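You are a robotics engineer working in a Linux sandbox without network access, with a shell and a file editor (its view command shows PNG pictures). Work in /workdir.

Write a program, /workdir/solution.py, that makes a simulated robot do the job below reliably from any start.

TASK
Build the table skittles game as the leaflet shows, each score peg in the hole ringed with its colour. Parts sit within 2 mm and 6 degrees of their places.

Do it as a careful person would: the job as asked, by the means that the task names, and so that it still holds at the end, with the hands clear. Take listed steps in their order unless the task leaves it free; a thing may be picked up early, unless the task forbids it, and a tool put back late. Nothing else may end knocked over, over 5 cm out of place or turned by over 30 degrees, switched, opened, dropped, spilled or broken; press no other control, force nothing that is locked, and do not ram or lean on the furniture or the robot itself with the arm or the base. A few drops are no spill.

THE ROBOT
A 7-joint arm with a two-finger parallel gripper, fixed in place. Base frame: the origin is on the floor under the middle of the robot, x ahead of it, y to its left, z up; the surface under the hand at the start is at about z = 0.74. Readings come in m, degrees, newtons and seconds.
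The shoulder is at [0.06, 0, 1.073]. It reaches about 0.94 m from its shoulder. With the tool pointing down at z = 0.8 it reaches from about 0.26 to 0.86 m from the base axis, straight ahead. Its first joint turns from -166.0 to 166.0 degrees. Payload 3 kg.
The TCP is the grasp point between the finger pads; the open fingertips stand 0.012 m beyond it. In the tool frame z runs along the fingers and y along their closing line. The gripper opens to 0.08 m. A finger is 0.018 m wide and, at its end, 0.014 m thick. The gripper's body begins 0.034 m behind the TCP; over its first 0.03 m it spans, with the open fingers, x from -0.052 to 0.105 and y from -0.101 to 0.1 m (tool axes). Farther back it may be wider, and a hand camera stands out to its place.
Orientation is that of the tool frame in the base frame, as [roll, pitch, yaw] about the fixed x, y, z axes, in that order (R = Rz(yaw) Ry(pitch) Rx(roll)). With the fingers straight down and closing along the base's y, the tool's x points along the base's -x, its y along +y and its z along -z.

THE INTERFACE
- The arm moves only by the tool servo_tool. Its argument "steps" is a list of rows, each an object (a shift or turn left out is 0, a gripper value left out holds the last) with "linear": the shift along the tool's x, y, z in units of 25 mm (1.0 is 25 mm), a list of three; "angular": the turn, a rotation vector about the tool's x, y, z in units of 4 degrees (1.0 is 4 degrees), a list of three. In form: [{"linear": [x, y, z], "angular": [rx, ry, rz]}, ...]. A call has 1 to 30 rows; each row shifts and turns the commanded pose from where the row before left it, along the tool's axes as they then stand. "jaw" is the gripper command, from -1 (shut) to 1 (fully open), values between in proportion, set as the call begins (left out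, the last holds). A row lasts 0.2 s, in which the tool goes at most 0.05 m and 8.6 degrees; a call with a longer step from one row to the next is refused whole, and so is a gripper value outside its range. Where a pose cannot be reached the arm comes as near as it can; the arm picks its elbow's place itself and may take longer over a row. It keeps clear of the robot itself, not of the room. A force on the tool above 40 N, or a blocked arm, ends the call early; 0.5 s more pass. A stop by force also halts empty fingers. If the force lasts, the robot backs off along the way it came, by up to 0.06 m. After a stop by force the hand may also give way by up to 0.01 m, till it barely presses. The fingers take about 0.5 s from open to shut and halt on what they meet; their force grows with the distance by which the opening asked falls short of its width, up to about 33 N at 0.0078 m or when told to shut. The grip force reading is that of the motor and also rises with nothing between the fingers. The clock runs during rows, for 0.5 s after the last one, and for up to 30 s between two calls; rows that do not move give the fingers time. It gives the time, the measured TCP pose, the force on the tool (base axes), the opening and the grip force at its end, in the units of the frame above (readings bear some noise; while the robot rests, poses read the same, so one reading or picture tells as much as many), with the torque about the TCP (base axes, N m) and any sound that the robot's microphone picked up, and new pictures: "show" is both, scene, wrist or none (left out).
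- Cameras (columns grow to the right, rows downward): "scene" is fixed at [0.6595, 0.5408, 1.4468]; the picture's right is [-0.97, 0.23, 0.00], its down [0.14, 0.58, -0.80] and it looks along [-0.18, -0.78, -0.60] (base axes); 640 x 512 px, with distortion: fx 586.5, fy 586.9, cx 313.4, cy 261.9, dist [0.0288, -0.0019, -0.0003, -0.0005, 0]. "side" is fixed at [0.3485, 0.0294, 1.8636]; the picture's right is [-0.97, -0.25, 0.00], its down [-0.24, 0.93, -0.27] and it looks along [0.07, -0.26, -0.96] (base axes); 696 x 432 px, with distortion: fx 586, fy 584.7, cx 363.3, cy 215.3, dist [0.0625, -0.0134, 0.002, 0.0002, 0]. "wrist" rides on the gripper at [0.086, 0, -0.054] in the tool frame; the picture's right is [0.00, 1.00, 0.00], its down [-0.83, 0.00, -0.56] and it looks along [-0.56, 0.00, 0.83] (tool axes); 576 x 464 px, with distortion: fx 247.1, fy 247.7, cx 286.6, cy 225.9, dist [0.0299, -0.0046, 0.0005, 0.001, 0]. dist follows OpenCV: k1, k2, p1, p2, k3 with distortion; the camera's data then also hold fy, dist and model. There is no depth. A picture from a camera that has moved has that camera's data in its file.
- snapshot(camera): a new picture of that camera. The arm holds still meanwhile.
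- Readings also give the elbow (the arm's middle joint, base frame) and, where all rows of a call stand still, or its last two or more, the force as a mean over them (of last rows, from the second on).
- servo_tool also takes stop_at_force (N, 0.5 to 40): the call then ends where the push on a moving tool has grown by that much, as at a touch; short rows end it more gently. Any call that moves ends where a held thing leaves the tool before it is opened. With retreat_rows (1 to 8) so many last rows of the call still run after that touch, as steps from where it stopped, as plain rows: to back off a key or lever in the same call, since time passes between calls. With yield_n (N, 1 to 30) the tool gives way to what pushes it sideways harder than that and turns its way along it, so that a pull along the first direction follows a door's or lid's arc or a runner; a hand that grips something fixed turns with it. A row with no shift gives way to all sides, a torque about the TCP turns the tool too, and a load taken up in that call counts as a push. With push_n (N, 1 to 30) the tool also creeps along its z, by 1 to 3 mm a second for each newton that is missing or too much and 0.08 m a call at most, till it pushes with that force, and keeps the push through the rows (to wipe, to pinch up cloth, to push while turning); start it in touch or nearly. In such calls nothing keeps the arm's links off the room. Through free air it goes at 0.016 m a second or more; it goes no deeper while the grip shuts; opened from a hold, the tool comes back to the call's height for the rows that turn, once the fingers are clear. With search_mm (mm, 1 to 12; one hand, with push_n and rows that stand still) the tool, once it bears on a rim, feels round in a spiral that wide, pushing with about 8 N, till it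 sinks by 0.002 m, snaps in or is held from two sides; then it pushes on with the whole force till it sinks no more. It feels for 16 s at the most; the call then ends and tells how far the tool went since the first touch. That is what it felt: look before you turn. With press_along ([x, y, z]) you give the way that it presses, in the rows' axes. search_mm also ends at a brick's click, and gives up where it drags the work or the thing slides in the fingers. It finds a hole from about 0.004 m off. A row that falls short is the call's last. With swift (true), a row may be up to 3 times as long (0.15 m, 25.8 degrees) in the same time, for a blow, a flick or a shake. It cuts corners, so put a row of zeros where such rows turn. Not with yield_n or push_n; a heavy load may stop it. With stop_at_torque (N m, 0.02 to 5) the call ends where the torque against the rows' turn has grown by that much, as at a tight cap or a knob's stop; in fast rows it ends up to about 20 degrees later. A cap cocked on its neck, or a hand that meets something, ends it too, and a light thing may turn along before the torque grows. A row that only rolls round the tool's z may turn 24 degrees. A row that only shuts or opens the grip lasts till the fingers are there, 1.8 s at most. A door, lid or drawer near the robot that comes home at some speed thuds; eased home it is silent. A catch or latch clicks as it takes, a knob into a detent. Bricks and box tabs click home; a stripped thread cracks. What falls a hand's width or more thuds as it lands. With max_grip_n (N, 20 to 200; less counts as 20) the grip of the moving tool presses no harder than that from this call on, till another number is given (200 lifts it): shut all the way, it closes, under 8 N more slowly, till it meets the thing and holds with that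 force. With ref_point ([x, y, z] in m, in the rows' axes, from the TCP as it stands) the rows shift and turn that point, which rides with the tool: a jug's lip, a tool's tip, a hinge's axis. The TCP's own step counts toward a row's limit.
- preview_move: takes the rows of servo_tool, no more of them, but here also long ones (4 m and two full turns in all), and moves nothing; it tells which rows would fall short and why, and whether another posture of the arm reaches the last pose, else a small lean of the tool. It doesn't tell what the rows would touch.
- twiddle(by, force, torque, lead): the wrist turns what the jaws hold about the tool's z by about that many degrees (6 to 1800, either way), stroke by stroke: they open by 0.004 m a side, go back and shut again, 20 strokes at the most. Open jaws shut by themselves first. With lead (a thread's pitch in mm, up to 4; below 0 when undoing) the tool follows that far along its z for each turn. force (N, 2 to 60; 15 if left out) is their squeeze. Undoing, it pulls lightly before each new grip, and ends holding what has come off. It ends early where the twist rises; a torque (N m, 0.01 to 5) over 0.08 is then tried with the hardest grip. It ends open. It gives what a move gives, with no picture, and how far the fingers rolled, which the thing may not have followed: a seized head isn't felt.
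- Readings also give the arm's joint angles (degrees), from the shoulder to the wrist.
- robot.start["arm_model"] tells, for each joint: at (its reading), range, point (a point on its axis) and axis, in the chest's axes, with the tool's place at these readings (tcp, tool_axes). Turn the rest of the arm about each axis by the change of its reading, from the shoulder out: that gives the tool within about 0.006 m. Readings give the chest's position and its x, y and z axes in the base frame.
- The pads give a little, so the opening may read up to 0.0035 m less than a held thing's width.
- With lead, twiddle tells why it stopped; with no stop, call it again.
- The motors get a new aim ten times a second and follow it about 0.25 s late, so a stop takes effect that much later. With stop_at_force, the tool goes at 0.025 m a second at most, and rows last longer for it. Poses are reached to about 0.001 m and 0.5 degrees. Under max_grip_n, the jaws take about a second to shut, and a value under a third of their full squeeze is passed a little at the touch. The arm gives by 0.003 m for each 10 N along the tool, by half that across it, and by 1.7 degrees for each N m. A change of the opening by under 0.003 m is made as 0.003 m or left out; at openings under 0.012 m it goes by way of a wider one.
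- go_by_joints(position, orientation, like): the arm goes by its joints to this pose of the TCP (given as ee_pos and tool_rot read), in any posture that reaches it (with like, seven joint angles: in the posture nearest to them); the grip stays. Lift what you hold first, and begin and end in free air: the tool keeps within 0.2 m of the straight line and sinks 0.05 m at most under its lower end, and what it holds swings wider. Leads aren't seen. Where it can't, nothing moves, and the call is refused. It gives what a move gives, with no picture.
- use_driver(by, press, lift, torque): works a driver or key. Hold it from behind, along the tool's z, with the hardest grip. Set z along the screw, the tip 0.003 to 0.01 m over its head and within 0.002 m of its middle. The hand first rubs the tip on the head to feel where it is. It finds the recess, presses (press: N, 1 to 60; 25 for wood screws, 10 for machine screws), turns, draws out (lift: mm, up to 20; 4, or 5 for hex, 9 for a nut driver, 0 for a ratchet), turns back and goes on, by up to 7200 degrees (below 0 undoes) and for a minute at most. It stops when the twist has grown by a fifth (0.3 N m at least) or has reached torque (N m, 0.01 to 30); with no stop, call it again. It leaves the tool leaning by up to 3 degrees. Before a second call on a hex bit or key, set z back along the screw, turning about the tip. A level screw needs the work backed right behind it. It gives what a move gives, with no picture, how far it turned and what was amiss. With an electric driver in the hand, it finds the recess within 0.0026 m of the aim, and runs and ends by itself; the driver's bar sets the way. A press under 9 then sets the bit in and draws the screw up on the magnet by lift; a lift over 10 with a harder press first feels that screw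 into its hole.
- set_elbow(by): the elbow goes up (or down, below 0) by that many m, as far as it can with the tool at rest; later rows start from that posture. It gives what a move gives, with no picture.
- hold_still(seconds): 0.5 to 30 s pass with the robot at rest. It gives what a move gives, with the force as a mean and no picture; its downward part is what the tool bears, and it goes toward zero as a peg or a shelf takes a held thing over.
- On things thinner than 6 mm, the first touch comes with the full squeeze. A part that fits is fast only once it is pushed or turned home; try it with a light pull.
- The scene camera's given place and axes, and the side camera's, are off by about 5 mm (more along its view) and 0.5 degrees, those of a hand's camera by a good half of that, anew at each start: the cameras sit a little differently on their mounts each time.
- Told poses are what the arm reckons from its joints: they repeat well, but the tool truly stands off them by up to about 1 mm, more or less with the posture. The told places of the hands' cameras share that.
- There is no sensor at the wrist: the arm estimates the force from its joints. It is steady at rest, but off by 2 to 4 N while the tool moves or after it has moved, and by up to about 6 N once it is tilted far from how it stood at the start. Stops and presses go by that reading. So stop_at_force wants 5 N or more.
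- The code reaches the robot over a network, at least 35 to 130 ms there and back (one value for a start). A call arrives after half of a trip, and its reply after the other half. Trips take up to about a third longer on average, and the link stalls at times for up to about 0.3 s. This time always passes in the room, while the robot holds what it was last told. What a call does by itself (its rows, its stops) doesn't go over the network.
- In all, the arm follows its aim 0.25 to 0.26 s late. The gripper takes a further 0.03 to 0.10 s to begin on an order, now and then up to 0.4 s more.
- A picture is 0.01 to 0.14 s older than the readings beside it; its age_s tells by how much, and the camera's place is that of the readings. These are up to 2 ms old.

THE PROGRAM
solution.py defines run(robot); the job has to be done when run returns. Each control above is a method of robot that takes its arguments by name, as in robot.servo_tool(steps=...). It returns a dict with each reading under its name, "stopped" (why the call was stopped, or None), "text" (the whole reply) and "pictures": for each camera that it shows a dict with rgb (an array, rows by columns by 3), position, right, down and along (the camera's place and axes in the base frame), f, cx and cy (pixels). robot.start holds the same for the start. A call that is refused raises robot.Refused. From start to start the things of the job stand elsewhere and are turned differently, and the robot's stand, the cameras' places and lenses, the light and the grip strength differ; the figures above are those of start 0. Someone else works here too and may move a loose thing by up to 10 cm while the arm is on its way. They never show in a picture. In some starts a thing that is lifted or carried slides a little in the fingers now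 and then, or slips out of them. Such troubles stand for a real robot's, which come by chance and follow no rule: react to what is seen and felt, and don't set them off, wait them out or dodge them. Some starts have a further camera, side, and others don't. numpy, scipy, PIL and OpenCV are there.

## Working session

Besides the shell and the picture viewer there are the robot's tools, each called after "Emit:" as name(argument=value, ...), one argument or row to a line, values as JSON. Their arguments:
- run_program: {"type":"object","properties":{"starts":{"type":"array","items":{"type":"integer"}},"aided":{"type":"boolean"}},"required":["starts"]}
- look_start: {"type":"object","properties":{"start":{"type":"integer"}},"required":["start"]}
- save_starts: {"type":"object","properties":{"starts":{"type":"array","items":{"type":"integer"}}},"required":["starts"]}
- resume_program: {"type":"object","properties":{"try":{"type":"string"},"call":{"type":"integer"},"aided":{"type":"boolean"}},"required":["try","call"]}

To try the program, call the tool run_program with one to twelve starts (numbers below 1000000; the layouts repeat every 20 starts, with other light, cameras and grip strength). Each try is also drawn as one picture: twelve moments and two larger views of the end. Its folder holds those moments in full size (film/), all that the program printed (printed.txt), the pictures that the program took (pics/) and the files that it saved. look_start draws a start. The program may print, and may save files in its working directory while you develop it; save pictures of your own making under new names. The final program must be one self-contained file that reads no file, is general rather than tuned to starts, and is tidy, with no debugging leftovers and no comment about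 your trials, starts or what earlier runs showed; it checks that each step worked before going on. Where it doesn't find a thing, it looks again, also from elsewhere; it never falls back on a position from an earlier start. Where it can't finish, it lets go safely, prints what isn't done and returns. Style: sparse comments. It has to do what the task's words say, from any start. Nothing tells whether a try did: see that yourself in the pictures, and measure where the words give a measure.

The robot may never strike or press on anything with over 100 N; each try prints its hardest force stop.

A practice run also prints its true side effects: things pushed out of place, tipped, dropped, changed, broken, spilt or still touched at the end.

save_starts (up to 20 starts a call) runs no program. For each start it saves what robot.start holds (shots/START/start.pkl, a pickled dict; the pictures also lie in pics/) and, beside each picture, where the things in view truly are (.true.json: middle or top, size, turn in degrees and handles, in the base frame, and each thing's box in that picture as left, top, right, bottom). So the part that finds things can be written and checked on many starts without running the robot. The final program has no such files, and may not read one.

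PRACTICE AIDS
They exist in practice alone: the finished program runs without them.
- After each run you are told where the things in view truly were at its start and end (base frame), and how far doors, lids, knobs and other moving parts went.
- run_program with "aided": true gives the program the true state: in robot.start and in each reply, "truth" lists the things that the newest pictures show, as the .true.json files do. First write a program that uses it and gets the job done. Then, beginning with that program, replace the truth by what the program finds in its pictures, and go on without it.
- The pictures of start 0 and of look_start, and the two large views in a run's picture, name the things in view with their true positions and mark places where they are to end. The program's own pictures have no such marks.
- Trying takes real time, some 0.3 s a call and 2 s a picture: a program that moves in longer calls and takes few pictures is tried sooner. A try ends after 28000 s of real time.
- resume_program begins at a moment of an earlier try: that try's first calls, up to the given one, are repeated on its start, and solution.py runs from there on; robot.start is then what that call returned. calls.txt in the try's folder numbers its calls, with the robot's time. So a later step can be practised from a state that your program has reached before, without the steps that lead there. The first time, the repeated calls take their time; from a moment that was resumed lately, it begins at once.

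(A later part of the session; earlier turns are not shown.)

Emit:
run_program(
  starts=[21,27,29,30,32,34,35,36,37,38,39,46],
)

```text
start 21: the program ran to its end; ended at 1503 s after 708 calls; force stops 0; side effects: none; picture: runs/017_start21/film.png
truly, at the start (base frame, m): skittle table middle [0.585, 0.25, 0.758], turned -90.0 degrees; corner post middle [0.611, 0.591, 0.773], turned 160.0 degrees; corner post middle [0.53, 0.608, 0.773], turned 91.0 degrees; corner post middle [0.689, 0.518, 0.773], turned -160.0 degrees; corner post middle [0.707, 0.603, 0.773], turned -141.0 degrees; long rail middle [0.435, 0.52, 0.766], turned -90.0 degrees; short rail middle [0.62, 0.679, 0.759], turned -32.0 degrees; long rail middle [0.477, 0.52, 0.766], turned -90.0 degrees; short rail middle [0.561, 0.52, 0.766], turned -90.0 degrees; small skittle middle [0.405, -0.091, 0.78], turned 104.0 degrees; small skittle middle [0.526, 0.072, 0.78], turned -151.0 degrees; small skittle middle [0.504, -0.062, 0.78], turned -59.0 degrees; small skittle middle [0.62, -0.045, 0.78], turned -3.0 degrees; king skittle middle [0.679, 0.048, 0.786], turned -60.0 degrees; small skittle middle [0.548, -0.194, 0.771], turned 110.0 degrees; small skittle middle [0.406, -0.138, 0.78], turned 174.0 degrees
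truly, at the end (base frame, m): skittle table middle [0.574, 0.246, 0.758], turned -88.0 degrees; corner post middle [0.491, 0.348, 0.781], turned -88.0 degrees; corner post middle [0.651, 0.353, 0.781], turned -178.0 degrees; corner post middle [0.657, 0.143, 0.781], turned 92.0 degrees; corner post middle [0.497, 0.138, 0.781], turned 2.0 degrees; long rail middle [0.494, 0.243, 0.781], turned -88.0 degrees; short rail middle [0.576, 0.141, 0.781], turned -178.0 degrees; long rail middle [0.654, 0.249, 0.781], turned -88.0 degrees; short rail middle [0.571, 0.351, 0.781], turned -178.0 degrees; small skittle middle [0.576, 0.166, 0.795], turned -74.0 degrees; small skittle middle [0.521, 0.219, 0.795], turned -10.0 degrees; small skittle middle [0.573, 0.274, 0.795], turned -98.0 degrees; small skittle middle [0.629, 0.222, 0.795], turned 103.0 degrees; king skittle middle [0.574, 0.22, 0.801], turned 161.0 degrees; small skittle middle [0.547, 0.247, 0.795], turned -133.0 degrees; small skittle middle [0.602, 0.195, 0.795], turned 2.0 degrees
6  end[-0.3 -0.1 -0.3] F1 b(-0.2 -0.1 -0.0|1.00 92) bl(1.6 q0.71 m0.85)
18 1418s red peg [190.  60.  38.] p0 L0 aim(0.0 q0.80) t[-0.  -0.  -0.4] w10.3 h(0.1 -0.1 0.4 q0.89/0.90) b(-0.1 0.0 0.1|1.00 101) b(0.3 -0.1 -0.1|0.99 83) 0.2  end[-0.3  0.7 -0.1] F2 b(-0.3 -0.2 -0.0|0.99 82) re(0.9 q0.72 m0.90)
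19 1456s top [ 383. -117.   35.] p0 L0 aim(0.6 q0.68) t[ 0.3 -0.5 -0.3] w9.2 h(0.3 0.0 0.2 q0.65/0.64) b(0.2 0.4 0.0|0.99 102) b(-0.1 -0.1 0.1|0.92 76) 0.3 0.1  end[-0.3  0.4 -0.4] F1 b(-0.1 0.1 -0.1|0.96 92) to(0.8 q0.60 m0.79)
   audit b(-0.1 -0.1 -0.0|0.99 303) lo(1.3 q0.69 m0.87) lo(0.9 q0.72 m0.90) sh(2.0 q0.70 m0.87) po(0.5 q0.65 m0.79) po(0.9 q0.65 m0.80) po(0.7 q0.59 m0.78) ki(0.7 q0.90 m0.97) sk(0.6 q0.59 m0.89) sk(0.8 q0.54 m0.88) sk(0.3 q0.62 m0.87) sk(0.6 q0.69 m0.94) sk(0.5 q0.63 m0.89) sk(0.7 q0.61 m0.89) sk(0.6 q0.65 m0.92) sk(0.6 q0.61 m0.91) bl(0.8 q0.51 m0.85) re(0.5 q0.55 m0.84) to(0.8 q0.62 m0.77) po(0.6 q0.61 m0.78) sh(1.3 q0.69 m0.85)

The game is built.
time 1503.2

start 27: the program ran to its end; ended at 919 s after 492 calls; force stops 0; side effects: none; picture: runs/017_start27/film.png
truly, at the start (base frame, m): skittle table middle [0.378, 0.52, 0.758], turned -45.0 degrees; corner post middle [0.085, 0.852, 0.764], turned -4.0 degrees; corner post middle [0.214, 0.716, 0.773], turned 34.0 degrees; corner post middle [0.175, 0.76, 0.773], turned 128.0 degrees; corner post middle [0.268, 0.79, 0.773], turned 98.0 degrees; long rail middle [0.081, 0.605, 0.766], turned -45.0 degrees; short rail middle [0.141, 0.664, 0.766], turned -45.0 degrees; long rail middle [0.111, 0.634, 0.766], turned -45.0 degrees; short rail middle [0.137, 0.819, 0.763], turned 49.0 degrees; small skittle middle [0.648, 0.209, 0.771], turned 126.0 degrees; small skittle middle [0.499, 0.351, 0.78], turned -45.0 degrees; small skittle middle [0.699, 0.348, 0.78], turned 140.0 degrees; small skittle middle [0.425, 0.251, 0.78], turned 8.0 degrees; king skittle middle [0.479, 0.39, 0.786], turned 50.0 degrees; small skittle middle [0.58, 0.365, 0.78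], turned 51.0 degrees; small skittle middle [0.542, 0.27, 0.78], turned 35.0 degrees
truly, at the end (base frame, m): skittle table middle [0.379, 0.52, 0.758], turned -45.0 degrees; corner post middle [0.396, 0.389, 0.781], turned 45.0 degrees; corner post middle [0.51, 0.502, 0.781], turned 135.0 degrees; corner post middle [0.361, 0.651, 0.781], turned -135.0 degrees; corner post middle [0.248, 0.538, 0.781], turned -45.0 degrees; long rail middle [0.435, 0.577, 0.781], turned -45.0 degrees; short rail middle [0.305, 0.595, 0.781], turned -135.0 degrees; long rail middle [0.322, 0.464, 0.781], turned -45.0 degrees; short rail middle [0.452, 0.446, 0.781], turned -135.0 degrees; small skittle middle [0.358, 0.464, 0.795], turned -149.0 degrees; small skittle middle [0.358, 0.502, 0.795], turned 33.0 degrees; small skittle middle [0.396, 0.54, 0.795], turned -129.0 degrees; small skittle middle [0.434, 0.502, 0.795], turned 75.0 degrees; king skittle middle [0.396, 0.502, 0.801], turned -100.0 degrees; small skittle middle [0.435, 0.464, 0.795], turned 100.0 degrees; small skittle middle [0.434, 0.54, 0.795], turned 129.0 degrees
0.1 0.0 -0.0|1.00 87) bl(1.0 q0.64 m0.81)
18 839s red peg [190.  60.  38.] p0 L0 aim(0.6 q0.78) t[-0.3 -0.1 -0.4] w10.6 h(0.1 0.0 0.3 q0.79/0.83) b(-0.2 0.1 0.1|0.98 102) b(0.3 0.0 -0.1|0.94 84) 0.4 1.4 0.3  end[-0.4  0.3 -0.6] F2 b(-0.3 0.1 0.1|0.95 82) re(1.0 q0.58 m0.77)
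19 873s top [379. -78.  35.] p0 L0 RESYNC[ 0.7 -0.7  2.3  0.2 -0.2 -0.2] aim(0.4 q0.56) t[-0.5 -0.3 -0.9] w9.0 h(0.3 0.1 0.0 q0.64/0.65) b(0.0 -0.3 -0.0|1.00 92) b(0.1 0.4 0.0|0.99 60) 0.4 0.1  end[0.  0.4 0.2] F1 b(-0.1 0.0 -0.0|1.00 71) to(1.0 q0.68 m0.77)
   audit b(0.2 -0.3 0.0|1.00 295) lo(0.6 q0.64 m0.83) lo(2.7 q0.69 m0.86) sh(1.5 q0.73 m0.84) sh(1.1 q0.57 m0.85) po(0.5 q0.60 m0.76) po(0.8 q0.60 m0.77) po(0.9 q0.52 m0.78) po(0.9 q0.60 m0.74) ki(0.7 q0.84 m0.95) sk(0.7 q0.57 m0.86) sk(0.5 q0.50 m0.84) sk(0.6 q0.48 m0.73) sk(0.9 q0.54 m0.74) sk(0.8 q0.63 m0.85) sk(0.6 q0.64 m0.81) sk(0.3 q0.61 m0.85) sk(0.5 q0.55 m0.88) bl(0.3 q0.44 m0.69) re(0.6 q0.57 m0.78) to(0.5 q0.62 m0.79)

The game is built.
time 919.1

start 29: the program ran to its end; ended at 1820 s after 806 calls; force stops 0; side effects: none; picture: runs/017_start29/film.png
truly, at the start (base frame, m): skittle table middle [0.343, 0.484, 0.758], turned -45.0 degrees; corner post middle [0.094, 0.757, 0.773], turned 22.0 degrees; corner post middle [0.089, 0.846, 0.751], turned -146.0 degrees; corner post middle [0.161, 0.653, 0.773], turned -51.0 degrees; corner post middle [0.259, 0.71, 0.773], turned -83.0 degrees; long rail middle [0.046, 0.569, 0.766], turned -45.0 degrees; short rail middle [0.08, 0.653, 0.766], turned 134.0 degrees; long rail middle [0.076, 0.599, 0.766], turned -45.0 degrees; short rail middle [0.026, 0.755, 0.744], turned -137.0 degrees; small skittle middle [0.498, 0.174, 0.78], turned 102.0 degrees; small skittle middle [0.351, 0.226, 0.78], turned 92.0 degrees; small skittle middle [0.541, 0.315, 0.78], turned 77.0 degrees; small skittle middle [0.595, 0.261, 0.78], turned -71.0 degrees; king skittle middle [0.303, 0.272, 0.786], turned -156.0 degrees; small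 skittle middle [0.625, 0.223, 0.78], turned 126.0 degrees; small skittle middle [0.585, 0.185, 0.78], turned 115.0 degrees
truly, at the end (base frame, m): skittle table middle [0.343, 0.484, 0.758], turned -45.0 degrees; corner post middle [0.474, 0.467, 0.781], turned 135.0 degrees; corner post middle [0.361, 0.354, 0.781], turned 45.0 degrees; corner post middle [0.212, 0.502, 0.781], turned -45.0 degrees; corner post middle [0.325, 0.616, 0.781], turned -135.0 degrees; long rail middle [0.4, 0.541, 0.781], turned -45.0 degrees; short rail middle [0.269, 0.558, 0.781], turned 45.0 degrees; long rail middle [0.287, 0.428, 0.781], turned -45.0 degrees; short rail middle [0.026, 0.755, 0.744], turned -137.0 degrees; small skittle middle [0.322, 0.467, 0.795], turned -166.0 degrees; small skittle middle [0.399, 0.428, 0.795], turned 107.0 degrees; small skittle middle [0.399, 0.467, 0.795], turned 118.0 degrees; small skittle middle [0.322, 0.428, 0.795], turned 50.0 degrees; king skittle middle [0.36, 0.467, 0.801], turned -62.0 degrees; small skittle middle [0.36, 0.504, 0.795], turned -133.0 degrees; small skittle middle [0.361, 0.429, 0.795], turned -147.0 degrees
1.5 0.2  end[-0.3  0.   0.2] F0 b(0.0 0.2 -0.0|1.00 88) bl(0.4 q0.26 m0.73)
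18 1739s red peg [190.  60.  39.] p0 L0 aim(0.1 q0.77) t[-0.  -0.6  0.4] w10.6 h(-0.0 0.1 -0.1 q0.82/0.82) b(-0.3 -0.0 0.1|1.00 105) b(0.3 0.2 -0.0|0.90 30) 0.1  end[-0.5 -0.4  0.2] F-1 b(0.0 -0.2 -0.0|1.00 53) re(1.0 q0.58 m0.71)
19 1772s top [296. 114.  35.] p0 L0 aim(0.4 q0.63) t[0.3 0.5 0.3] w9.2 h(-0.2 -0.1 -0.0 q0.53/0.57) b(-0.1 -0.2 0.0|1.00 102) b(0.2 0.1 -0.0|0.93 92) 1.0 0.8 0.7 0.5 0.2  end[-0.   0.2 -0.1] F0 b(-0.1 -0.1 -0.0|0.99 89) to(0.5 q0.68 m0.81)
   audit b(0.2 0.3 -0.0|1.00 296) lo(1.1 q0.73 m0.87) lo(0.7 q0.68 m0.85) po(0.8 q0.59 m0.78) po(1.0 q0.55 m0.76) po(0.6 q0.61 m0.74) ki(0.5 q0.85 m0.98) sk(0.7 q0.56 m0.83) sk(0.7 q0.53 m0.82) sk(0.7 q0.47 m0.80) sk(0.7 q0.47 m0.78) sk(0.6 q0.41 m0.83) sk(0.5 q0.48 m0.87) sk(0.7 q0.55 m0.88) sk(0.5 q0.42 m0.84) bl(0.9 q0.43 m0.74) re(0.6 q0.51 m0.80) to(0.7 q0.67 m0.76) po(0.8 q0.58 m0.79) sh(0.9 q0.70 m0.90)

Not in place: short rail
time 1819.7

start 30: the program ran to its end; ended at 1013 s after 530 calls; force stops 0; side effects: none; picture: runs/017_start30/film.png
truly, at the start (base frame, m): skittle table middle [0.343, 0.484, 0.758], turned -45.0 degrees; corner post middle [0.152, 0.692, 0.773], turned -48.0 degrees; corner post middle [0.212, 0.703, 0.773], turned 13.0 degrees; corner post middle [0.019, 0.714, 0.773], turned 55.0 degrees; corner post middle [0.267, 0.806, 0.751], turned -64.0 degrees; long rail middle [-0.027, 0.619, 0.763], turned 126.0 degrees; short rail middle [0.105, 0.629, 0.766], turned -45.0 degrees; long rail middle [0.076, 0.599, 0.766], turned -45.0 degrees; short rail middle [0.145, 0.757, 0.763], turned 46.0 degrees; small skittle middle [0.478, 0.099, 0.78], turned -90.0 degrees; small skittle middle [0.22, 0.351, 0.78], turned -110.0 degrees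; small skittle middle [0.479, 0.3, 0.78], turned 165.0 degrees; small skittle middle [0.518, 0.229, 0.78], turned -135.0 degrees; king skittle middle [0.441, 0.327, 0.786], turned -131.0 degrees; small skittle middle [0.564, 0.163, 0.78], turned 84.0 degrees; small skittle middle [0.537, 0.329, 0.78], turned 179.0 degrees
truly, at the end (base frame, m): skittle table middle [0.343, 0.484, 0.758], turned -45.0 degrees; corner post middle [0.325, 0.615, 0.781], turned -135.0 degrees; corner post middle [0.212, 0.502, 0.781], turned -45.0 degrees; corner post middle [0.474, 0.467, 0.781], turned 135.0 degrees; corner post middle [0.361, 0.353, 0.781], turned 46.0 degrees; long rail middle [0.4, 0.541, 0.781], turned 135.0 degrees; short rail middle [0.418, 0.411, 0.781], turned -135.0 degrees; long rail middle [0.286, 0.428, 0.781], turned -45.0 degrees; short rail middle [0.269, 0.559, 0.781], turned 45.0 degrees; small skittle middle [0.361, 0.428, 0.795], turned -77.0 degrees; small skittle middle [0.398, 0.467, 0.795], turned -50.0 degrees; small skittle middle [0.36, 0.505, 0.795], turned 115.0 degrees; small skittle middle [0.398, 0.505, 0.795], turned 138.0 degrees; king skittle middle [0.361, 0.467, 0.801], turned 66.0 degrees; small skittle middle [0.322, 0.504, 0.795], turned -21.0 degrees; small skittle middle [0.322, 0.428, 0.795], turned -62.0 degrees
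0.2  end[-0.4  0.4 -0.1] F2 b(0.2 0.4 -0.1|1.00 87) bl(0.4 q0.35 m0.78)
18 936s red peg [190.  60.  38.] p0 L0 aim(0.4 q0.86) t[0.6 0.2 0.3] w10.6 h(-0.1 -0.2 0.1 q0.79/0.79) b(-0.6 -0.3 0.1|0.98 105) b(0.2 0.3 0.0|0.89 28) 1.1 0.3  end[-0.6  0.3 -0.1] F1 b(-0.1 -0.2 -0.0|1.00 55) re(0.6 q0.70 m0.78)
19 968s top [ 260. -125.   35.] p0 L0 aim(0.3 q0.71) t[ 0.2 -0.2  0.3] w9.2 h(0.3 0.3 0.0 q0.63/0.66) b(0.2 0.2 0.0|1.00 87) b(0.2 0.2 -0.0|0.98 65) 0.6 0.7 0.2  end[-0.4  0.1 -0.2] F2 b(-0.5 -0.3 0.0|1.00 69) to(0.5 q0.56 m0.68)
   audit b(0.3 -0.2 -0.0|1.00 298) lo(0.8 q0.62 m0.85) lo(0.7 q0.69 m0.85) sh(1.3 q0.69 m0.92) sh(1.1 q0.57 m0.82) po(0.9 q0.64 m0.81) po(0.7 q0.64 m0.80) po(0.9 q0.55 m0.72) po(0.8 q0.60 m0.75) ki(0.5 q0.83 m0.97) sk(0.8 q0.58 m0.86) sk(0.6 q0.55 m0.80) sk(0.7 q0.52 m0.79) sk(0.7 q0.54 m0.86) sk(0.6 q0.56 m0.83) sk(0.7 q0.52 m0.81) sk(0.5 q0.50 m0.82) sk(0.5 q0.54 m0.83) bl(0.4 q0.46 m0.77) re(1.2 q0.46 m0.78) to(0.7 q0.62 m0.72)

The game is built.
time 1013.0

start 32: the program ran to its end; ended at 1744 s after 799 calls; force stops 0; side effects: none; picture: runs/017_start32/film.png
truly, at the start (base frame, m): skittle table middle [0.414, -0.272, 0.758], turned -135.0 degrees; corner post middle [0.759, -0.058, 0.773], turned 173.0 degrees; corner post middle [0.723, -0.083, 0.773], turned -142.0 degrees; corner post middle [0.62, -0.084, 0.773], turned -94.0 degrees; corner post middle [0.69, -0.221, 0.751], turned 36.0 degrees; long rail middle [0.499, 0.025, 0.766], turned -135.0 degrees; short rail middle [0.707, -0.003, 0.763], turned 42.0 degrees; long rail middle [0.528, -0.005, 0.766], turned -135.0 degrees; short rail middle [0.588, -0.064, 0.766], turned -135.0 degrees; small skittle middle [0.066, -0.536, 0.771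], turned -57.0 degrees; small skittle middle [0.224, -0.351, 0.78], turned -135.0 degrees; small skittle middle [0.165, -0.665, 0.749], turned 144.0 degrees; small skittle middle [0.099, -0.656, 0.749], turned -74.0 degrees; king skittle middle [0.254, -0.374, 0.786], turned 54.0 degrees; small skittle middle [0.08, -0.416, 0.78], turned 34.0 degrees; small skittle middle [0.066, -0.375, 0.78], turned 67.0 degrees
truly, at the end (base frame, m): skittle table middle [0.414, -0.272, 0.758], turned -135.0 degrees; corner post middle [0.396, -0.403, 0.781], turned 45.0 degrees; corner post middle [0.545, -0.255, 0.781], turned 135.0 degrees; corner post middle [0.431, -0.142, 0.781], turned -135.0 degrees; corner post middle [0.283, -0.29, 0.781], turned -45.0 degrees; long rail middle [0.357, -0.216, 0.781], turned -135.0 degrees; short rail middle [0.488, -0.198, 0.781], turned -45.0 degrees; long rail middle [0.47, -0.329, 0.781], turned -135.0 degrees; short rail middle [0.594, -0.072, 0.764], turned -135.0 degrees; small skittle middle [0.396, -0.252, 0.795], turned -123.0 degrees; small skittle middle [0.358, -0.252, 0.795], turned -105.0 degrees; small skittle middle [0.359, -0.328, 0.795], turned 152.0 degrees; small skittle middle [0.397, -0.328, 0.795], turned -30.0 degrees; king skittle middle [0.396, -0.29, 0.801], turned -42.0 degrees; small skittle middle [0.434, -0.29, 0.795], turned 119.0 degrees; small skittle middle [0.434, -0.328, 0.795], turned 130.0 degrees
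51) 0.2  end[-0.1  0.8 -0.1] F3 b(-0.1 0.1 0.0|1.00 79) bl(0.4 q0.31 m0.68)
18 1660s red peg [190.  60.  38.] p0 L0 aim(0.3 q0.73) t[ 0.1 -0.2 -0.2] w10.6 h(0.3 0.2 0.3 q0.76/0.84) b(-0.2 0.1 -0.0|1.00 100) b(0.0 -0.2 0.0|0.96 82) 0.4 0.3 0.3 0.9 0.6  end[ 0.3  0.1 -0.2] F1 b(0.3 -0.1 -0.1|0.99 75) re(1.2 q0.56 m0.84)
19 1700s top [242. 112.  35.] p0 L0 aim(0.5 q0.61) t[-0.4 -0.5  1.2] w9.0 h(0.1 -0.0 0.1 q0.67/0.64) b(0.1 0.5 -0.0|1.00 91) b(-0.3 -0.1 0.0|0.97 58) 0.8 0.2  end[ 0.2 -0.2  0.1] F2 b(0.2 0.1 0.0|0.99 72) to(0.8 q0.67 m0.75)
   audit b(-0.2 -0.2 -0.0|0.99 296) lo(0.8 q0.66 m0.83) lo(0.5 q0.68 m0.86) sh(0.9 q0.61 m0.88) po(0.7 q0.56 m0.79) po(0.6 q0.60 m0.79) po(0.4 q0.57 m0.80) po(0.5 q0.58 m0.78) ki(0.4 q0.83 m0.98) sk(0.7 q0.52 m0.86) sk(0.4 q0.43 m0.79) sk(0.9 q0.50 m0.80) sk(0.4 q0.48 m0.83) sk(0.2 q0.51 m0.81) sk(0.7 q0.42 m0.84) sk(0.8 q0.42 m0.86) bl(1.5 q0.43 m0.66) re(0.5 q0.53 m0.82) to(0.7 q0.67 m0.81) sk(0.9 q0.65 m0.88)

Not in place: short rail
time 1743.8

start 34: the program ran to its end; ended at 1373 s after 675 calls; force stops 0; side effects: none; picture: runs/017_start34/film.png
truly, at the start (base frame, m): skittle table middle [0.378, 0.449, 0.758], turned -45.0 degrees; corner post middle [0.057, 0.684, 0.773], turned -166.0 degrees; corner post middle [0.066, 0.766, 0.764], turned -106.0 degrees; corner post middle [0.26, 0.675, 0.773], turned 121.0 degrees; corner post middle [0.282, 0.799, 0.751], turned -31.0 degrees; long rail middle [0.081, 0.534, 0.766], turned -45.0 degrees; short rail middle [0.186, 0.721, 0.763], turned -88.0 degrees; long rail middle [0.111, 0.564, 0.766], turned -45.0 degrees; short rail middle [0.171, 0.623, 0.766], turned -45.0 degrees; small skittle middle [0.541, 0.011, 0.771], turned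 120.0 degrees; small skittle middle [0.62, 0.448, 0.749], turned 131.0 degrees; small skittle middle [0.667, 0.19, 0.78], turned -58.0 degrees; small skittle middle [0.674, 0.116, 0.771], turned -113.0 degrees; king skittle middle [0.595, 0.363, 0.786], turned 145.0 degrees; small skittle middle [0.583, 0.104, 0.78], turned -119.0 degrees; small skittle middle [0.701, 0.167, 0.771], turned -3.0 degrees
truly, at the end (base frame, m): skittle table middle [0.379, 0.449, 0.758], turned -45.0 degrees; corner post middle [0.509, 0.432, 0.781], turned 135.0 degrees; corner post middle [0.248, 0.467, 0.781], turned -45.0 degrees; corner post middle [0.361, 0.58, 0.781], turned -135.0 degrees; corner post middle [0.396, 0.318, 0.781], turned 45.0 degrees; long rail middle [0.322, 0.393, 0.781], turned -45.0 degrees; short rail middle [0.305, 0.524, 0.781], turned -135.0 degrees; long rail middle [0.436, 0.506, 0.781], turned -45.0 degrees; short rail middle [0.452, 0.375, 0.781], turned -135.0 degrees; small skittle middle [0.434, 0.469, 0.795], turned -107.0 degrees; small skittle middle [0.435, 0.394, 0.795], turned -117.0 degrees; small skittle middle [0.358, 0.393, 0.795], turned 73.0 degrees; small skittle middle [0.397, 0.47, 0.795], turned 6.0 degrees; king skittle middle [0.396, 0.431, 0.801], turned 139.0 degrees; small skittle middle [0.359, 0.432, 0.795], turned 156.0 degrees; small skittle middle [0.396, 0.393, 0.795], turned 109.0 degrees
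4 0.7  end[-0.   0.1 -0.3] F1 b(-0.2 0.2 -0.0|1.00 78) bl(0.5 q0.31 m0.71)
18 1291s red peg [190.  60.  39.] p0 L0 aim(0.1 q0.76) t[-0.1  0.2 -0. ] w10.9 h(0.2 0.1 0.2 q0.84/0.84) b(0.0 0.2 0.1|0.99 108) b(0.2 0.1 -0.0|0.89 23) 0.6 0.3  end[0.  0.1 0.1] F1 b(-0.3 0.0 0.0|0.98 57) re(0.5 q0.46 m0.64)
19 1325s top [342. 111.  35.] p0 L0 aim(0.3 q0.53) t[ 0.5 -0.8 -0. ] w9.3 h(0.2 0.1 -0.0 q0.63/0.57) b(0.3 -0.0 0.0|0.99 103) b(-0.2 -0.1 -0.0|0.91 66) 0.8 0.5 0.2  end[ 0.   0.1 -0.3] F1 b(0.0 0.1 -0.0|0.97 94) to(0.9 q0.68 m0.78)
   audit b(0.2 -0.2 0.1|1.00 293) lo(1.0 q0.64 m0.79) lo(0.5 q0.68 m0.85) sh(1.8 q0.65 m0.76) sh(0.5 q0.63 m0.88) po(0.6 q0.54 m0.77) po(0.6 q0.57 m0.76) po(0.8 q0.56 m0.71) po(1.0 q0.57 m0.72) ki(0.5 q0.84 m0.98) sk(0.6 q0.51 m0.83) sk(0.7 q0.60 m0.89) sk(0.7 q0.50 m0.82) sk(0.4 q0.43 m0.74) sk(0.7 q0.56 m0.79) sk(0.4 q0.52 m0.81) sk(0.7 q0.53 m0.79) bl(0.8 q0.43 m0.66) re(1.6 q0.48 m0.77) to(0.6 q0.63 m0.76) sk(0.6 q0.57 m0.84)

The game is built.
time 1372.6

start 35: the program ran to its end; ended at 1425 s after 612 calls; force stops 0; side effects: none; picture: runs/017_start35/film.png
truly, at the start (base frame, m): skittle table middle [0.535, 0.2, 0.758], turned -90.0 degrees; corner post middle [0.508, 0.541, 0.773], turned -173.0 degrees; corner post middle [0.654, 0.639, 0.751], turned 174.0 degrees; corner post middle [0.388, 0.633, 0.751], turned -175.0 degrees; corner post middle [0.657, 0.486, 0.773], turned -108.0 degrees; long rail middle [0.385, 0.47, 0.766], turned -90.0 degrees; short rail middle [0.543, 0.456, 0.763], turned -87.0 degrees; long rail middle [0.427, 0.47, 0.766], turned -90.0 degrees; short rail middle [0.359, 0.494, 0.763], turned 95.0 degrees; small skittle middle [0.462, -0.099, 0.78], turned 60.0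 degrees; small skittle middle [0.49, -0.014, 0.78], turned -48.0 degrees; small skittle middle [0.566, -0.024, 0.78], turned 122.0 degrees; small skittle middle [0.527, -0.182, 0.78], turned 145.0 degrees; king skittle middle [0.655, 0.024, 0.786], turned -145.0 degrees; small skittle middle [0.356, -0.02, 0.78], turned 77.0 degrees; small skittle middle [0.341, -0.166, 0.771], turned -75.0 degrees
truly, at the end (base frame, m): skittle table middle [0.534, 0.202, 0.758], turned -90.0 degrees; corner post middle [0.614, 0.097, 0.781], turned 90.0 degrees; corner post middle [0.632, 0.427, 0.773], turned -60.0 degrees; corner post middle [0.454, 0.307, 0.781], turned -88.0 degrees; corner post middle [0.614, 0.307, 0.781], turned -180.0 degrees; long rail middle [0.385, 0.47, 0.766], turned -90.0 degrees; short rail middle [0.543, 0.456, 0.763], turned -87.0 degrees; long rail middle [0.427, 0.47, 0.766], turned -90.0 degrees; short rail middle [0.359, 0.494, 0.763], turned 95.0 degrees; small skittle middle [0.533, 0.23, 0.795], turned -53.0 degrees; small skittle middle [0.561, 0.204, 0.795], turned 15.0 degrees; small skittle middle [0.507, 0.204, 0.795], turned -122.0 degrees; small skittle middle [0.48, 0.176, 0.795], turned 12.0 degrees; king skittle middle [0.534, 0.177, 0.801], turned -8.0 degrees; small skittle middle [0.562, 0.15, 0.795], turned -5.0 degrees; small skittle middle [0.587, 0.177, 0.795], turned -39.0 degrees
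 97) 0.6 0.2  end[-0.4  0.6  0. ] F0 b(-0.2 0.1 -0.0|0.99 97) bl(0.7 q0.73 m0.86)
18 1343s red peg [190.  60.  38.] p0 L0 aim(0.2 q0.83) t[ 0.  -0.1  0.8] w11.0 h(0.2 0.1 0.1 q0.73/0.76) b(0.3 0.3 0.1|1.00 112) b(0.1 -0.2 -0.0|0.97 109) 0.4 0.3 0.5 0.5 1.1  end[-0.2  0.1 -0.1] F-1 b(0.1 0.0 -0.1|1.00 100) re(0.8 q0.63 m0.77)
19 1382s top [315.  -3.  35.] p0 L0 RESYNC[-0.3  1.3 -2.3 -0.2  0.4  0.2] aim(0.2 q0.59) t[-0.4  0.1 -0.6] w9.2 h(0.2 0.1 0.1 q0.70/0.69) b(-0.5 0.2 0.0|1.00 109) b(0.0 -0.2 0.0|0.98 93) 0.1  end[ 0.   0.4 -0.3] F-1 b(0.1 -0.3 -0.0|1.00 87) to(1.0 q0.56 m0.65)
   audit b(0.1 0.3 0.0|1.00 411) po(0.7 q0.54 m0.79) po(0.8 q0.55 m0.79) po(0.5 q0.59 m0.79) ki(0.4 q0.86 m0.97) sk(0.6 q0.47 m0.83) sk(0.5 q0.36 m0.81) sk(0.8 q0.47 m0.83) sk(0.6 q0.41 m0.84) sk(0.6 q0.43 m0.77) sk(0.6 q0.43 m0.79) sk(0.7 q0.35 m0.76) sk(0.7 q0.42 m0.79) bl(0.7 q0.56 m0.81) re(0.7 q0.53 m0.82) to(0.5 q0.65 m0.79)

Not in place: post, long rail, long rail, short rail, short rail
time 1425.4

start 36: the program ran to its end; ended at 1263 s after 568 calls; force stops 0; side effects: none; picture: runs/017_start36/film.png
truly, at the start (base frame, m): skittle table middle [0.587, 0.382, 0.758], turned -46.0 degrees; corner post middle [0.372, 0.622, 0.773], turned -38.0 degrees; corner post middle [0.208, 0.514, 0.773], turned -150.0 degrees; corner post middle [0.416, 0.606, 0.773], turned -120.0 degrees; corner post middle [0.432, 0.722, 0.773], turned 119.0 degrees; long rail middle [0.292, 0.473, 0.766], turned -46.0 degrees; short rail middle [0.353, 0.532, 0.766], turned -46.0 degrees; long rail middle [0.323, 0.502, 0.766], turned -46.0 degrees; short rail middle [0.294, 0.682, 0.75], turned 70.0 degrees; small skittle middle [0.77, 0.004, 0.78], turned 145.0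 degrees; small skittle middle [0.54, 0.173, 0.78], turned 110.0 degrees; small skittle middle [0.703, 0.086, 0.78], turned 69.0 degrees; small skittle middle [0.841, 0.11, 0.78], turned 176.0 degrees; king skittle middle [0.723, 0.258, 0.786], turned 81.0 degrees; small skittle middle [0.822, 0.262, 0.78], turned -90.0 degrees; small skittle middle [0.722, -0.023, 0.78], turned 101.0 degrees
truly, at the end (base frame, m): skittle table middle [0.588, 0.383, 0.758], turned -46.0 degrees; corner post middle [0.718, 0.362, 0.781], turned 134.0 degrees; corner post middle [0.457, 0.403, 0.781], turned -46.0 degrees; corner post middle [0.573, 0.514, 0.781], turned -136.0 degrees; corner post middle [0.486, 0.498, 0.76], turned -98.0 degrees; long rail middle [0.292, 0.474, 0.766], turned -46.0 degrees; short rail middle [0.353, 0.532, 0.766], turned -46.0 degrees; long rail middle [0.323, 0.503, 0.766], turned -46.0 degrees; short rail middle [0.294, 0.682, 0.75], turned 70.0 degrees; small skittle middle [0.606, 0.402, 0.795], turned 123.0 degrees; small skittle middle [0.567, 0.365, 0.795], turned 18.0 degrees; small skittle middle [0.604, 0.326, 0.795], turned 28.0 degrees; small skittle middle [0.643, 0.363, 0.795], turned 63.0 degrees; king skittle middle [0.605, 0.365, 0.801], turned -75.0 degrees; small skittle middle [0.642, 0.325, 0.795], turned -35.0 degrees; small skittle middle [0.644, 0.402, 0.795], turned -30.0 degrees
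.6 q0.80 m0.83)
18 1169s red peg [190.  60.  38.] p0 L0 aim(0.3 q0.70) t[ 0.2 -0.1 -0.2] w10.8 h(0.0 -0.0 0.1 q0.80/0.82) b(-0.1 0.2 0.1|0.89 136) b(0.2 -0.2 -0.1|0.81 80) 0.4 1.1 0.8 0.6 1.1  end[-0.   1.  10.4] F-1 [stopped in row 3: it sank and bears again, or is held from t] SEARCH[-0.3  1.4 -0.2] b(0.1 0.2 0.1|1.00 119) re(0.7 q0.62 m0.85)
19 1209s top [303. 132.  26.] p25 L25 aim(0.7 q0.68) t[ 0.5 -0.5 -0. ] w9.0 h(0.1 0.1 0.2 q0.80/0.78) b(-0.2 -0.1 -0.1|1.00 121) b(-0.0 0.1 0.0|0.88 102) 0.5 0.8 0.7 0.6 1.2  end[0.  0.4 0.3] F0 b(0.2 -0.1 0.0|1.00 84) to(0.8 q0.66 m0.77)
   audit b(-0.2 0.0 -0.1|1.00 408) po(0.2 q0.56 m0.75) po(0.4 q0.58 m0.77) po(0.5 q0.56 m0.76) ki(0.6 q0.78 m0.96) sk(0.7 q0.54 m0.84) sk(0.4 q0.63 m0.89) sk(0.8 q0.50 m0.82) sk(0.7 q0.50 m0.78) sk(0.4 q0.56 m0.80) sk(0.6 q0.52 m0.80) sk(0.5 q0.60 m0.83) sk(0.9 q0.58 m0.83) bl(0.7 q0.63 m0.80) re(1.6 q0.45 m0.76) to(0.6 q0.61 m0.78)

Not in place: post, long rail, long rail, short rail, short rail
time 1263.1

start 37: the program ran to its end; ended at 1159 s after 580 calls; force stops 0; side effects: none; picture: runs/017_start37/film.png
truly, at the start (base frame, m): skittle table middle [0.308, 0.449, 0.758], turned -45.0 degrees; corner post middle [-0.057, 0.703, 0.751], turned -144.0 degrees; corner post middle [0.064, 0.828, 0.764], turned -2.0 degrees; corner post middle [0.012, 0.688, 0.773], turned 150.0 degrees; corner post middle [0.219, 0.686, 0.773], turned -158.0 degrees; long rail middle [0.011, 0.534, 0.766], turned -45.0 degrees; short rail middle [0.07, 0.593, 0.766], turned -45.0 degrees; long rail middle [0.04, 0.564, 0.766], turned -45.0 degrees; short rail middle [0.1, 0.623, 0.766], turned -45.0 degrees; small skittle middle [0.542, 0.245, 0.78], turned -135.0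 degrees; small skittle middle [0.211, 0.295, 0.78], turned 90.0 degrees; small skittle middle [0.358, 0.171, 0.78], turned -4.0 degrees; small skittle middle [0.51, 0.275, 0.78], turned 85.0 degrees; king skittle middle [0.519, 0.379, 0.786], turned -113.0 degrees; small skittle middle [0.652, 0.356, 0.749], turned -46.0 degrees; small skittle middle [0.43, 0.255, 0.78], turned 174.0 degrees
truly, at the end (base frame, m): skittle table middle [0.306, 0.448, 0.758], turned -46.0 degrees; corner post middle [0.322, 0.317, 0.781], turned 44.0 degrees; corner post middle [0.175, 0.468, 0.781], turned -45.0 degrees; corner post middle [0.29, 0.58, 0.781], turned -136.0 degrees; corner post middle [0.437, 0.429, 0.781], turned 134.0 degrees; long rail middle [0.363, 0.504, 0.781], turned -46.0 degrees; short rail middle [0.38, 0.373, 0.781], turned -136.0 degrees; long rail middle [0.249, 0.393, 0.781], turned -46.0 degrees; short rail middle [0.233, 0.524, 0.781], turned 44.0 degrees; small skittle middle [0.361, 0.467, 0.795], turned -57.0 degrees; small skittle middle [0.361, 0.429, 0.795], turned -95.0 degrees; small skittle middle [0.322, 0.392, 0.795], turned -152.0 degrees; small skittle middle [0.284, 0.393, 0.795], turned 163.0 degrees; king skittle middle [0.323, 0.43, 0.801], turned 169.0 degrees; small skittle middle [0.361, 0.392, 0.795], turned 13.0 degrees; small skittle middle [0.324, 0.469, 0.795], turned -90.0 degrees
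[190.  60.  38.] p0 L0 aim(0.2 q0.83) t[ 0.3 -0.3  0.6] w10.5 h(0.3 0.2 0.4 q0.76/0.84) b(-0.0 -0.0 -0.0|1.00 105) b(-0.2 -0.0 -0.0|0.88 25) 0.6 0.5 0.5 0.4 0.6  end[ 0.3  0.5 -0.6] F1 b(-0.0 0.1 0.1|1.00 55) re(0.7 q0.35 m0.60)
   inspect top [285. 103.  27.] t49.0 q0.59 moved 0.2 sure 0.00
19 1112s top [285. 103.  27.] p12 L37 aim(0.4 q0.72) t[ 0.5 -0.1 -0.1] w9.2 h(0.2 0.0 -0.0 q0.58/0.58) b(-0.1 -0.1 0.0|1.00 88) b(0.1 0.1 -0.0|0.90 63) 0.8 1.0 1.2 0.5 0.6  end[ 0.2  0.3 -0.1] F1 b(-0.1 0.1 0.0|1.00 68) to(1.0 q0.51 m0.68)
   audit b(0.2 0.1 -0.0|1.00 297) lo(0.9 q0.68 m0.87) lo(0.8 q0.69 m0.83) sh(1.2 q0.69 m0.90) sh(1.7 q0.73 m0.85) po(0.8 q0.56 m0.75) po(0.5 q0.62 m0.86) po(1.2 q0.60 m0.78) po(0.9 q0.61 m0.79) ki(0.7 q0.87 m0.98) sk(0.9 q0.41 m0.81) sk(0.6 q0.56 m0.91) sk(0.4 q0.48 m0.87) sk(0.3 q0.42 m0.88) sk(0.4 q0.49 m0.87) sk(0.4 q0.44 m0.89) sk(0.6 q0.47 m0.89) sk(0.5 q0.46 m0.92) bl(0.8 q0.52 m0.83) re(0.3 q0.54 m0.82) to(0.3 q0.64 m0.78)

The game is built.
time 1158.5

start 38: the program ran to its end; ended at 1634 s after 790 calls; force stops 0; side effects: none; picture: runs/017_start38/film.png
truly, at the start (base frame, m): skittle table middle [0.485, 0.1, 0.758], turned -90.0 degrees; corner post middle [0.3, 0.392, 0.773], turned 85.0 degrees; corner post middle [0.576, 0.424, 0.773], turned 109.0 degrees; corner post middle [0.417, 0.484, 0.773], turned -160.0 degrees; corner post middle [0.645, 0.357, 0.751], turned 21.0 degrees; long rail middle [0.514, 0.407, 0.763], turned 98.0 degrees; short rail middle [0.419, 0.37, 0.766], turned -90.0 degrees; long rail middle [0.377, 0.37, 0.766], turned -90.0 degrees; short rail middle [0.461, 0.37, 0.766], turned -90.0 degrees; small skittle middle [0.484, -0.355, 0.749], turned -163.0 degrees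; small skittle middle [0.476, -0.103, 0.78], turned 100.0 degrees; small skittle middle [0.307, -0.26, 0.78], turned 156.0 degrees; small skittle middle [0.341, -0.31, 0.771], turned 146.0 degrees; king skittle middle [0.303, 0.026, 0.786], turned 1.0 degrees; small skittle middle [0.339, -0.119, 0.78], turned 142.0 degrees; small skittle middle [0.392, -0.294, 0.78], turned -148.0 degrees
truly, at the end (base frame, m): skittle table middle [0.485, 0.1, 0.758], turned -90.0 degrees; corner post middle [0.565, -0.005, 0.781], turned 90.0 degrees; corner post middle [0.565, 0.205, 0.781], turned 180.0 degrees; corner post middle [0.405, 0.205, 0.781], turned -90.0 degrees; corner post middle [0.405, -0.005, 0.781], turned 0.0 degrees; long rail middle [0.566, 0.1, 0.781], turned 90.0 degrees; short rail middle [0.486, -0.005, 0.781], turned -180.0 degrees; long rail middle [0.405, 0.1, 0.781], turned -90.0 degrees; short rail middle [0.486, 0.205, 0.781], turned -180.0 degrees; small skittle middle [0.512, 0.048, 0.795], turned 78.0 degrees; small skittle middle [0.458, 0.102, 0.795], turned -59.0 degrees; small skittle middle [0.458, 0.048, 0.795], turned -155.0 degrees; small skittle middle [0.431, 0.075, 0.795], turned 21.0 degrees; king skittle middle [0.485, 0.074, 0.801], turned 10.0 degrees; small skittle middle [0.485, 0.021, 0.795], turned -106.0 degrees; small skittle middle [0.538, 0.075, 0.795], turned -106.0 degrees
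  end[-0.4  0.6  0.1] F1 b(0.1 -0.1 -0.0|0.99 83) bl(0.2 q0.32 m0.71)
18 1553s red peg [190.  60.  39.] p0 L0 aim(0.3 q0.82) t[0.8 0.6 0.4] w10.8 h(0.1 0.0 0.1 q0.74/0.77) b(0.2 0.2 0.0|1.00 99) b(-0.2 0.0 0.0|0.98 84) 0.7 0.7 0.2  end[ 0.1  0.3 -0.3] F3 b(0.1 0.2 0.0|1.00 77) re(0.6 q0.61 m0.76)
19 1587s top [269. 132.  26.] p0 L0 aim(0.4 q0.56) t[0.2 0.3 0.2] w9.1 h(-0.0 -0.1 0.0 q0.76/0.76) b(-0.1 -0.2 -0.1|1.00 90) b(-0.0 -0.2 -0.1|0.93 60) 0.6 0.4 0.5 0.1  end[-0.1  0.4 -0.5] F3 b(0.0 0.1 -0.0|0.97 72) to(0.4 q0.63 m0.74)
   audit b(0.2 -0.1 0.1|0.99 293) lo(0.9 q0.67 m0.86) lo(0.7 q0.67 m0.83) sh(1.1 q0.62 m0.85) sh(0.2 q0.69 m0.83) po(0.8 q0.60 m0.75) po(1.3 q0.60 m0.81) po(0.5 q0.61 m0.77) po(0.7 q0.53 m0.72) ki(0.6 q0.85 m0.98) sk(0.8 q0.54 m0.85) sk(0.4 q0.49 m0.80) sk(0.7 q0.51 m0.84) sk(1.0 q0.51 m0.78) sk(0.7 q0.55 m0.83) sk(0.7 q0.61 m0.84) bl(0.8 q0.43 m0.66) re(0.4 q0.55 m0.78) to(0.8 q0.61 m0.77) sk(0.8 q0.66 m0.85) sk(0.6 q0.65 m0.86)

The game is built.
time 1634.4

start 39: the program ran to its end; ended at 2004 s after 929 calls; force stops 0; side effects: none; picture: runs/017_start39/film.png
truly, at the start (base frame, m): skittle table middle [0.308, 0.449, 0.758], turned -45.0 degrees; corner post middle [0.139, 0.706, 0.773], turned 64.0 degrees; corner post middle [-0.034, 0.712, 0.751], turned -148.0 degrees; corner post middle [0.037, 0.812, 0.751], turned 177.0 degrees; corner post middle [0.197, 0.733, 0.773], turned -167.0 degrees; long rail middle [0.011, 0.534, 0.766], turned -45.0 degrees; short rail middle [0.07, 0.593, 0.766], turned -45.0 degrees; long rail middle [0.04, 0.564, 0.766], turned -45.0 degrees; short rail middle [0.113, 0.657, 0.763], turned -34.0 degrees; small skittle middle [0.487, 0.278, 0.78], turned -109.0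 degrees; small skittle middle [0.121, 0.383, 0.78], turned -67.0 degrees; small skittle middle [0.586, 0.104, 0.771], turned 12.0 degrees; small skittle middle [0.524, 0.108, 0.78], turned 82.0 degrees; king skittle middle [0.511, 0.381, 0.786], turned -6.0 degrees; small skittle middle [0.401, 0.131, 0.78], turned -18.0 degrees; small skittle middle [0.417, 0.194, 0.78], turned 117.0 degrees
truly, at the end (base frame, m): skittle table middle [0.307, 0.447, 0.758], turned -46.0 degrees; corner post middle [0.291, 0.578, 0.781], turned -136.0 degrees; corner post middle [0.176, 0.467, 0.781], turned -46.0 degrees; corner post middle [0.322, 0.315, 0.781], turned 44.0 degrees; corner post middle [0.438, 0.427, 0.781], turned 134.0 degrees; long rail middle [0.364, 0.503, 0.781], turned -46.0 degrees; short rail middle [0.38, 0.371, 0.781], turned -136.0 degrees; long rail middle [0.249, 0.391, 0.781], turned -46.0 degrees; short rail middle [0.234, 0.523, 0.781], turned -136.0 degrees; small skittle middle [0.286, 0.467, 0.795], turned 178.0 degrees; small skittle middle [0.285, 0.391, 0.795], turned 165.0 degrees; small skittle middle [0.362, 0.39, 0.795], turned -150.0 degrees; small skittle middle [0.286, 0.429, 0.795], turned -27.0 degrees; king skittle middle [0.324, 0.429, 0.801], turned -177.0 degrees; small skittle middle [0.363, 0.467, 0.795], turned 73.0 degrees; small skittle middle [0.325, 0.466, 0.795], turned -155.0 degrees
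73 m0.89) sh(1.2 q0.68 m0.87) sh(0.5 q0.75 m0.84) po(0.8 q0.46 m0.70) po(0.7 q0.54 m0.74) po(1.0 q0.50 m0.68) po(0.9 q0.51 m0.78) ki(0.7 q0.84 m0.97) sk(0.7 q0.36 m0.73) sk(0.8 q0.44 m0.72) sk(1.3 q0.43 m0.83) sk(0.3 q0.45 m0.69) sk(0.4 q0.49 m0.82) sk(0.6 q0.37 m0.77) sk(0.5 q0.53 m0.79)

   inspect skittle [285. -64.  18.] t93.8 q0.78 moved 0.1 sure 0.00
16 1901s skittle [285. -64.  18.] p45 L48 aim(0.5 q0.71) t[0.6 0.  0.5] w13.7 h(-0.0 -0.0 -0.1 q0.57/0.57)  down0.2 F1
16 1937s skittle [380. -65.  40.] p0 L0 aim(0.4 q0.62) t[-0.3 -0.3 -0.5] w13.7 h(-0.5 -0.5 -0.1 q0.47/0.46) b(0.7 0.2 0.0|0.88 60) b(-0.0 -0.2 -0.0|0.50 8) 0.7 1.0 0.4 0.5 1.2  end[0.4 0.1 0.2] F-2 b(0.0 0.0 0.0|0.00 0) sk(0.9 q0.35 m0.76)
17 1976s blue peg [330.  60.  39.] p0 L0 aim(0.3 q0.75) t[ 0.2 -0.6  0.1] w10.7 h(0.1 0.2 -0.1 q0.86/0.87) b(-0.7 -0.3 0.0|0.95 122) b(-0.3 0.1 -0.0|0.92 101) 0.5 0.6 0.2  end[-0.1  0.1 -0.4] F-0 b(0.2 -0.0 -0.0|0.98 101) bl(0.5 q0.63 m0.78)
Not in place: red peg, top
time 2003.9

start 46: the program ran to its end; ended at 991 s after 514 calls; force stops 0; side effects: none; picture: runs/017_start46/film.png
truly, at the start (base frame, m): skittle table middle [0.414, 0.484, 0.758], turned -45.0 degrees; corner post middle [0.236, 0.728, 0.773], turned 158.0 degrees; corner post middle [0.265, 0.77, 0.773], turned 117.0 degrees; corner post middle [0.176, 0.738, 0.773], turned -97.0 degrees; corner post middle [0.25, 0.559, 0.773], turned -146.0 degrees; long rail middle [0.117, 0.569, 0.766], turned -45.0 degrees; short rail middle [0.176, 0.629, 0.766], turned -45.0 degrees; long rail middle [0.146, 0.599, 0.766], turned -45.0 degrees; short rail middle [0.143, 0.827, 0.744], turned 29.0 degrees; small skittle middle [0.468, 0.155, 0.771], turned -123.0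 degrees; small skittle middle [0.298, 0.325, 0.771], turned 81.0 degrees; small skittle middle [0.614, 0.182, 0.78], turned -67.0 degrees; small skittle middle [0.738, 0.274, 0.78], turned 1.0 degrees; king skittle middle [0.605, 0.447, 0.786], turned 8.0 degrees; small skittle middle [0.617, 0.307, 0.78], turned -73.0 degrees; small skittle middle [0.545, 0.121, 0.78], turned 73.0 degrees
truly, at the end (base frame, m): skittle table middle [0.414, 0.484, 0.758], turned -45.0 degrees; corner post middle [0.545, 0.467, 0.781], turned 135.0 degrees; corner post middle [0.432, 0.354, 0.781], turned 45.0 degrees; corner post middle [0.396, 0.615, 0.781], turned -135.0 degrees; corner post middle [0.283, 0.502, 0.781], turned -45.0 degrees; long rail middle [0.47, 0.541, 0.781], turned -45.0 degrees; short rail middle [0.339, 0.558, 0.781], turned 45.0 degrees; long rail middle [0.357, 0.428, 0.781], turned -45.0 degrees; short rail middle [0.488, 0.411, 0.781], turned 45.0 degrees; small skittle middle [0.393, 0.466, 0.795], turned -34.0 degrees; small skittle middle [0.47, 0.428, 0.795], turned -162.0 degrees; small skittle middle [0.47, 0.467, 0.795], turned -26.0 degrees; small skittle middle [0.431, 0.429, 0.795], turned 56.0 degrees; king skittle middle [0.431, 0.466, 0.801], turned -176.0 degrees; small skittle middle [0.469, 0.505, 0.795], turned 57.0 degrees; small skittle middle [0.393, 0.428, 0.795], turned 50.0 degrees
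 60.  39.] p0 L0 aim(0.2 q0.80) t[ 0.2 -0.  -0. ] w10.8 h(0.0 -0.1 0.2 q0.80/0.82) b(-0.0 0.2 0.1|0.99 106) b(0.1 0.1 -0.1|0.92 25) 0.7 0.5 0.3 0.4 0.5  end[-0.5 -0.   0.5] F1 b(-0.3 -0.1 -0.0|0.98 57) re(0.5 q0.39 m0.60)
   inspect top [ 425. -134.   18.] t49.0 q0.56 moved 0.5 sure 0.00
19 941s top [ 425. -134.   18.] p0 L49 aim(0.6 q0.52) t[ 0.1 -0.2 -0.2] w9.4 h(-0.2 -0.2 -0.0 q0.64/0.64) b(0.2 -0.1 0.1|0.99 104) b(-0.3 0.1 0.0|0.87 69) 0.7 1.3 0.8 0.5 0.3  end[ 0.4  0.3 -0.4] F-0 b(0.3 0.2 -0.0|0.97 93) to(0.6 q0.66 m0.75)
   audit b(0.0 -0.2 -0.1|0.99 294) lo(1.6 q0.57 m0.78) lo(1.2 q0.63 m0.80) sh(0.9 q0.69 m0.84) sh(1.3 q0.62 m0.88) po(1.2 q0.60 m0.78) po(0.9 q0.51 m0.74) po(1.3 q0.56 m0.69) po(0.7 q0.57 m0.73) ki(0.5 q0.80 m0.97) sk(0.7 q0.52 m0.83) sk(0.6 q0.63 m0.82) sk(0.8 q0.50 m0.73) sk(0.3 q0.50 m0.79) sk(0.7 q0.51 m0.75) sk(0.3 q0.52 m0.79) sk(0.5 q0.65 m0.88) sk(0.4 q0.50 m0.81) bl(1.1 q0.43 m0.68) re(0.8 q0.46 m0.76) to(0.4 q0.61 m0.75)

The game is built.
time 991.0
```

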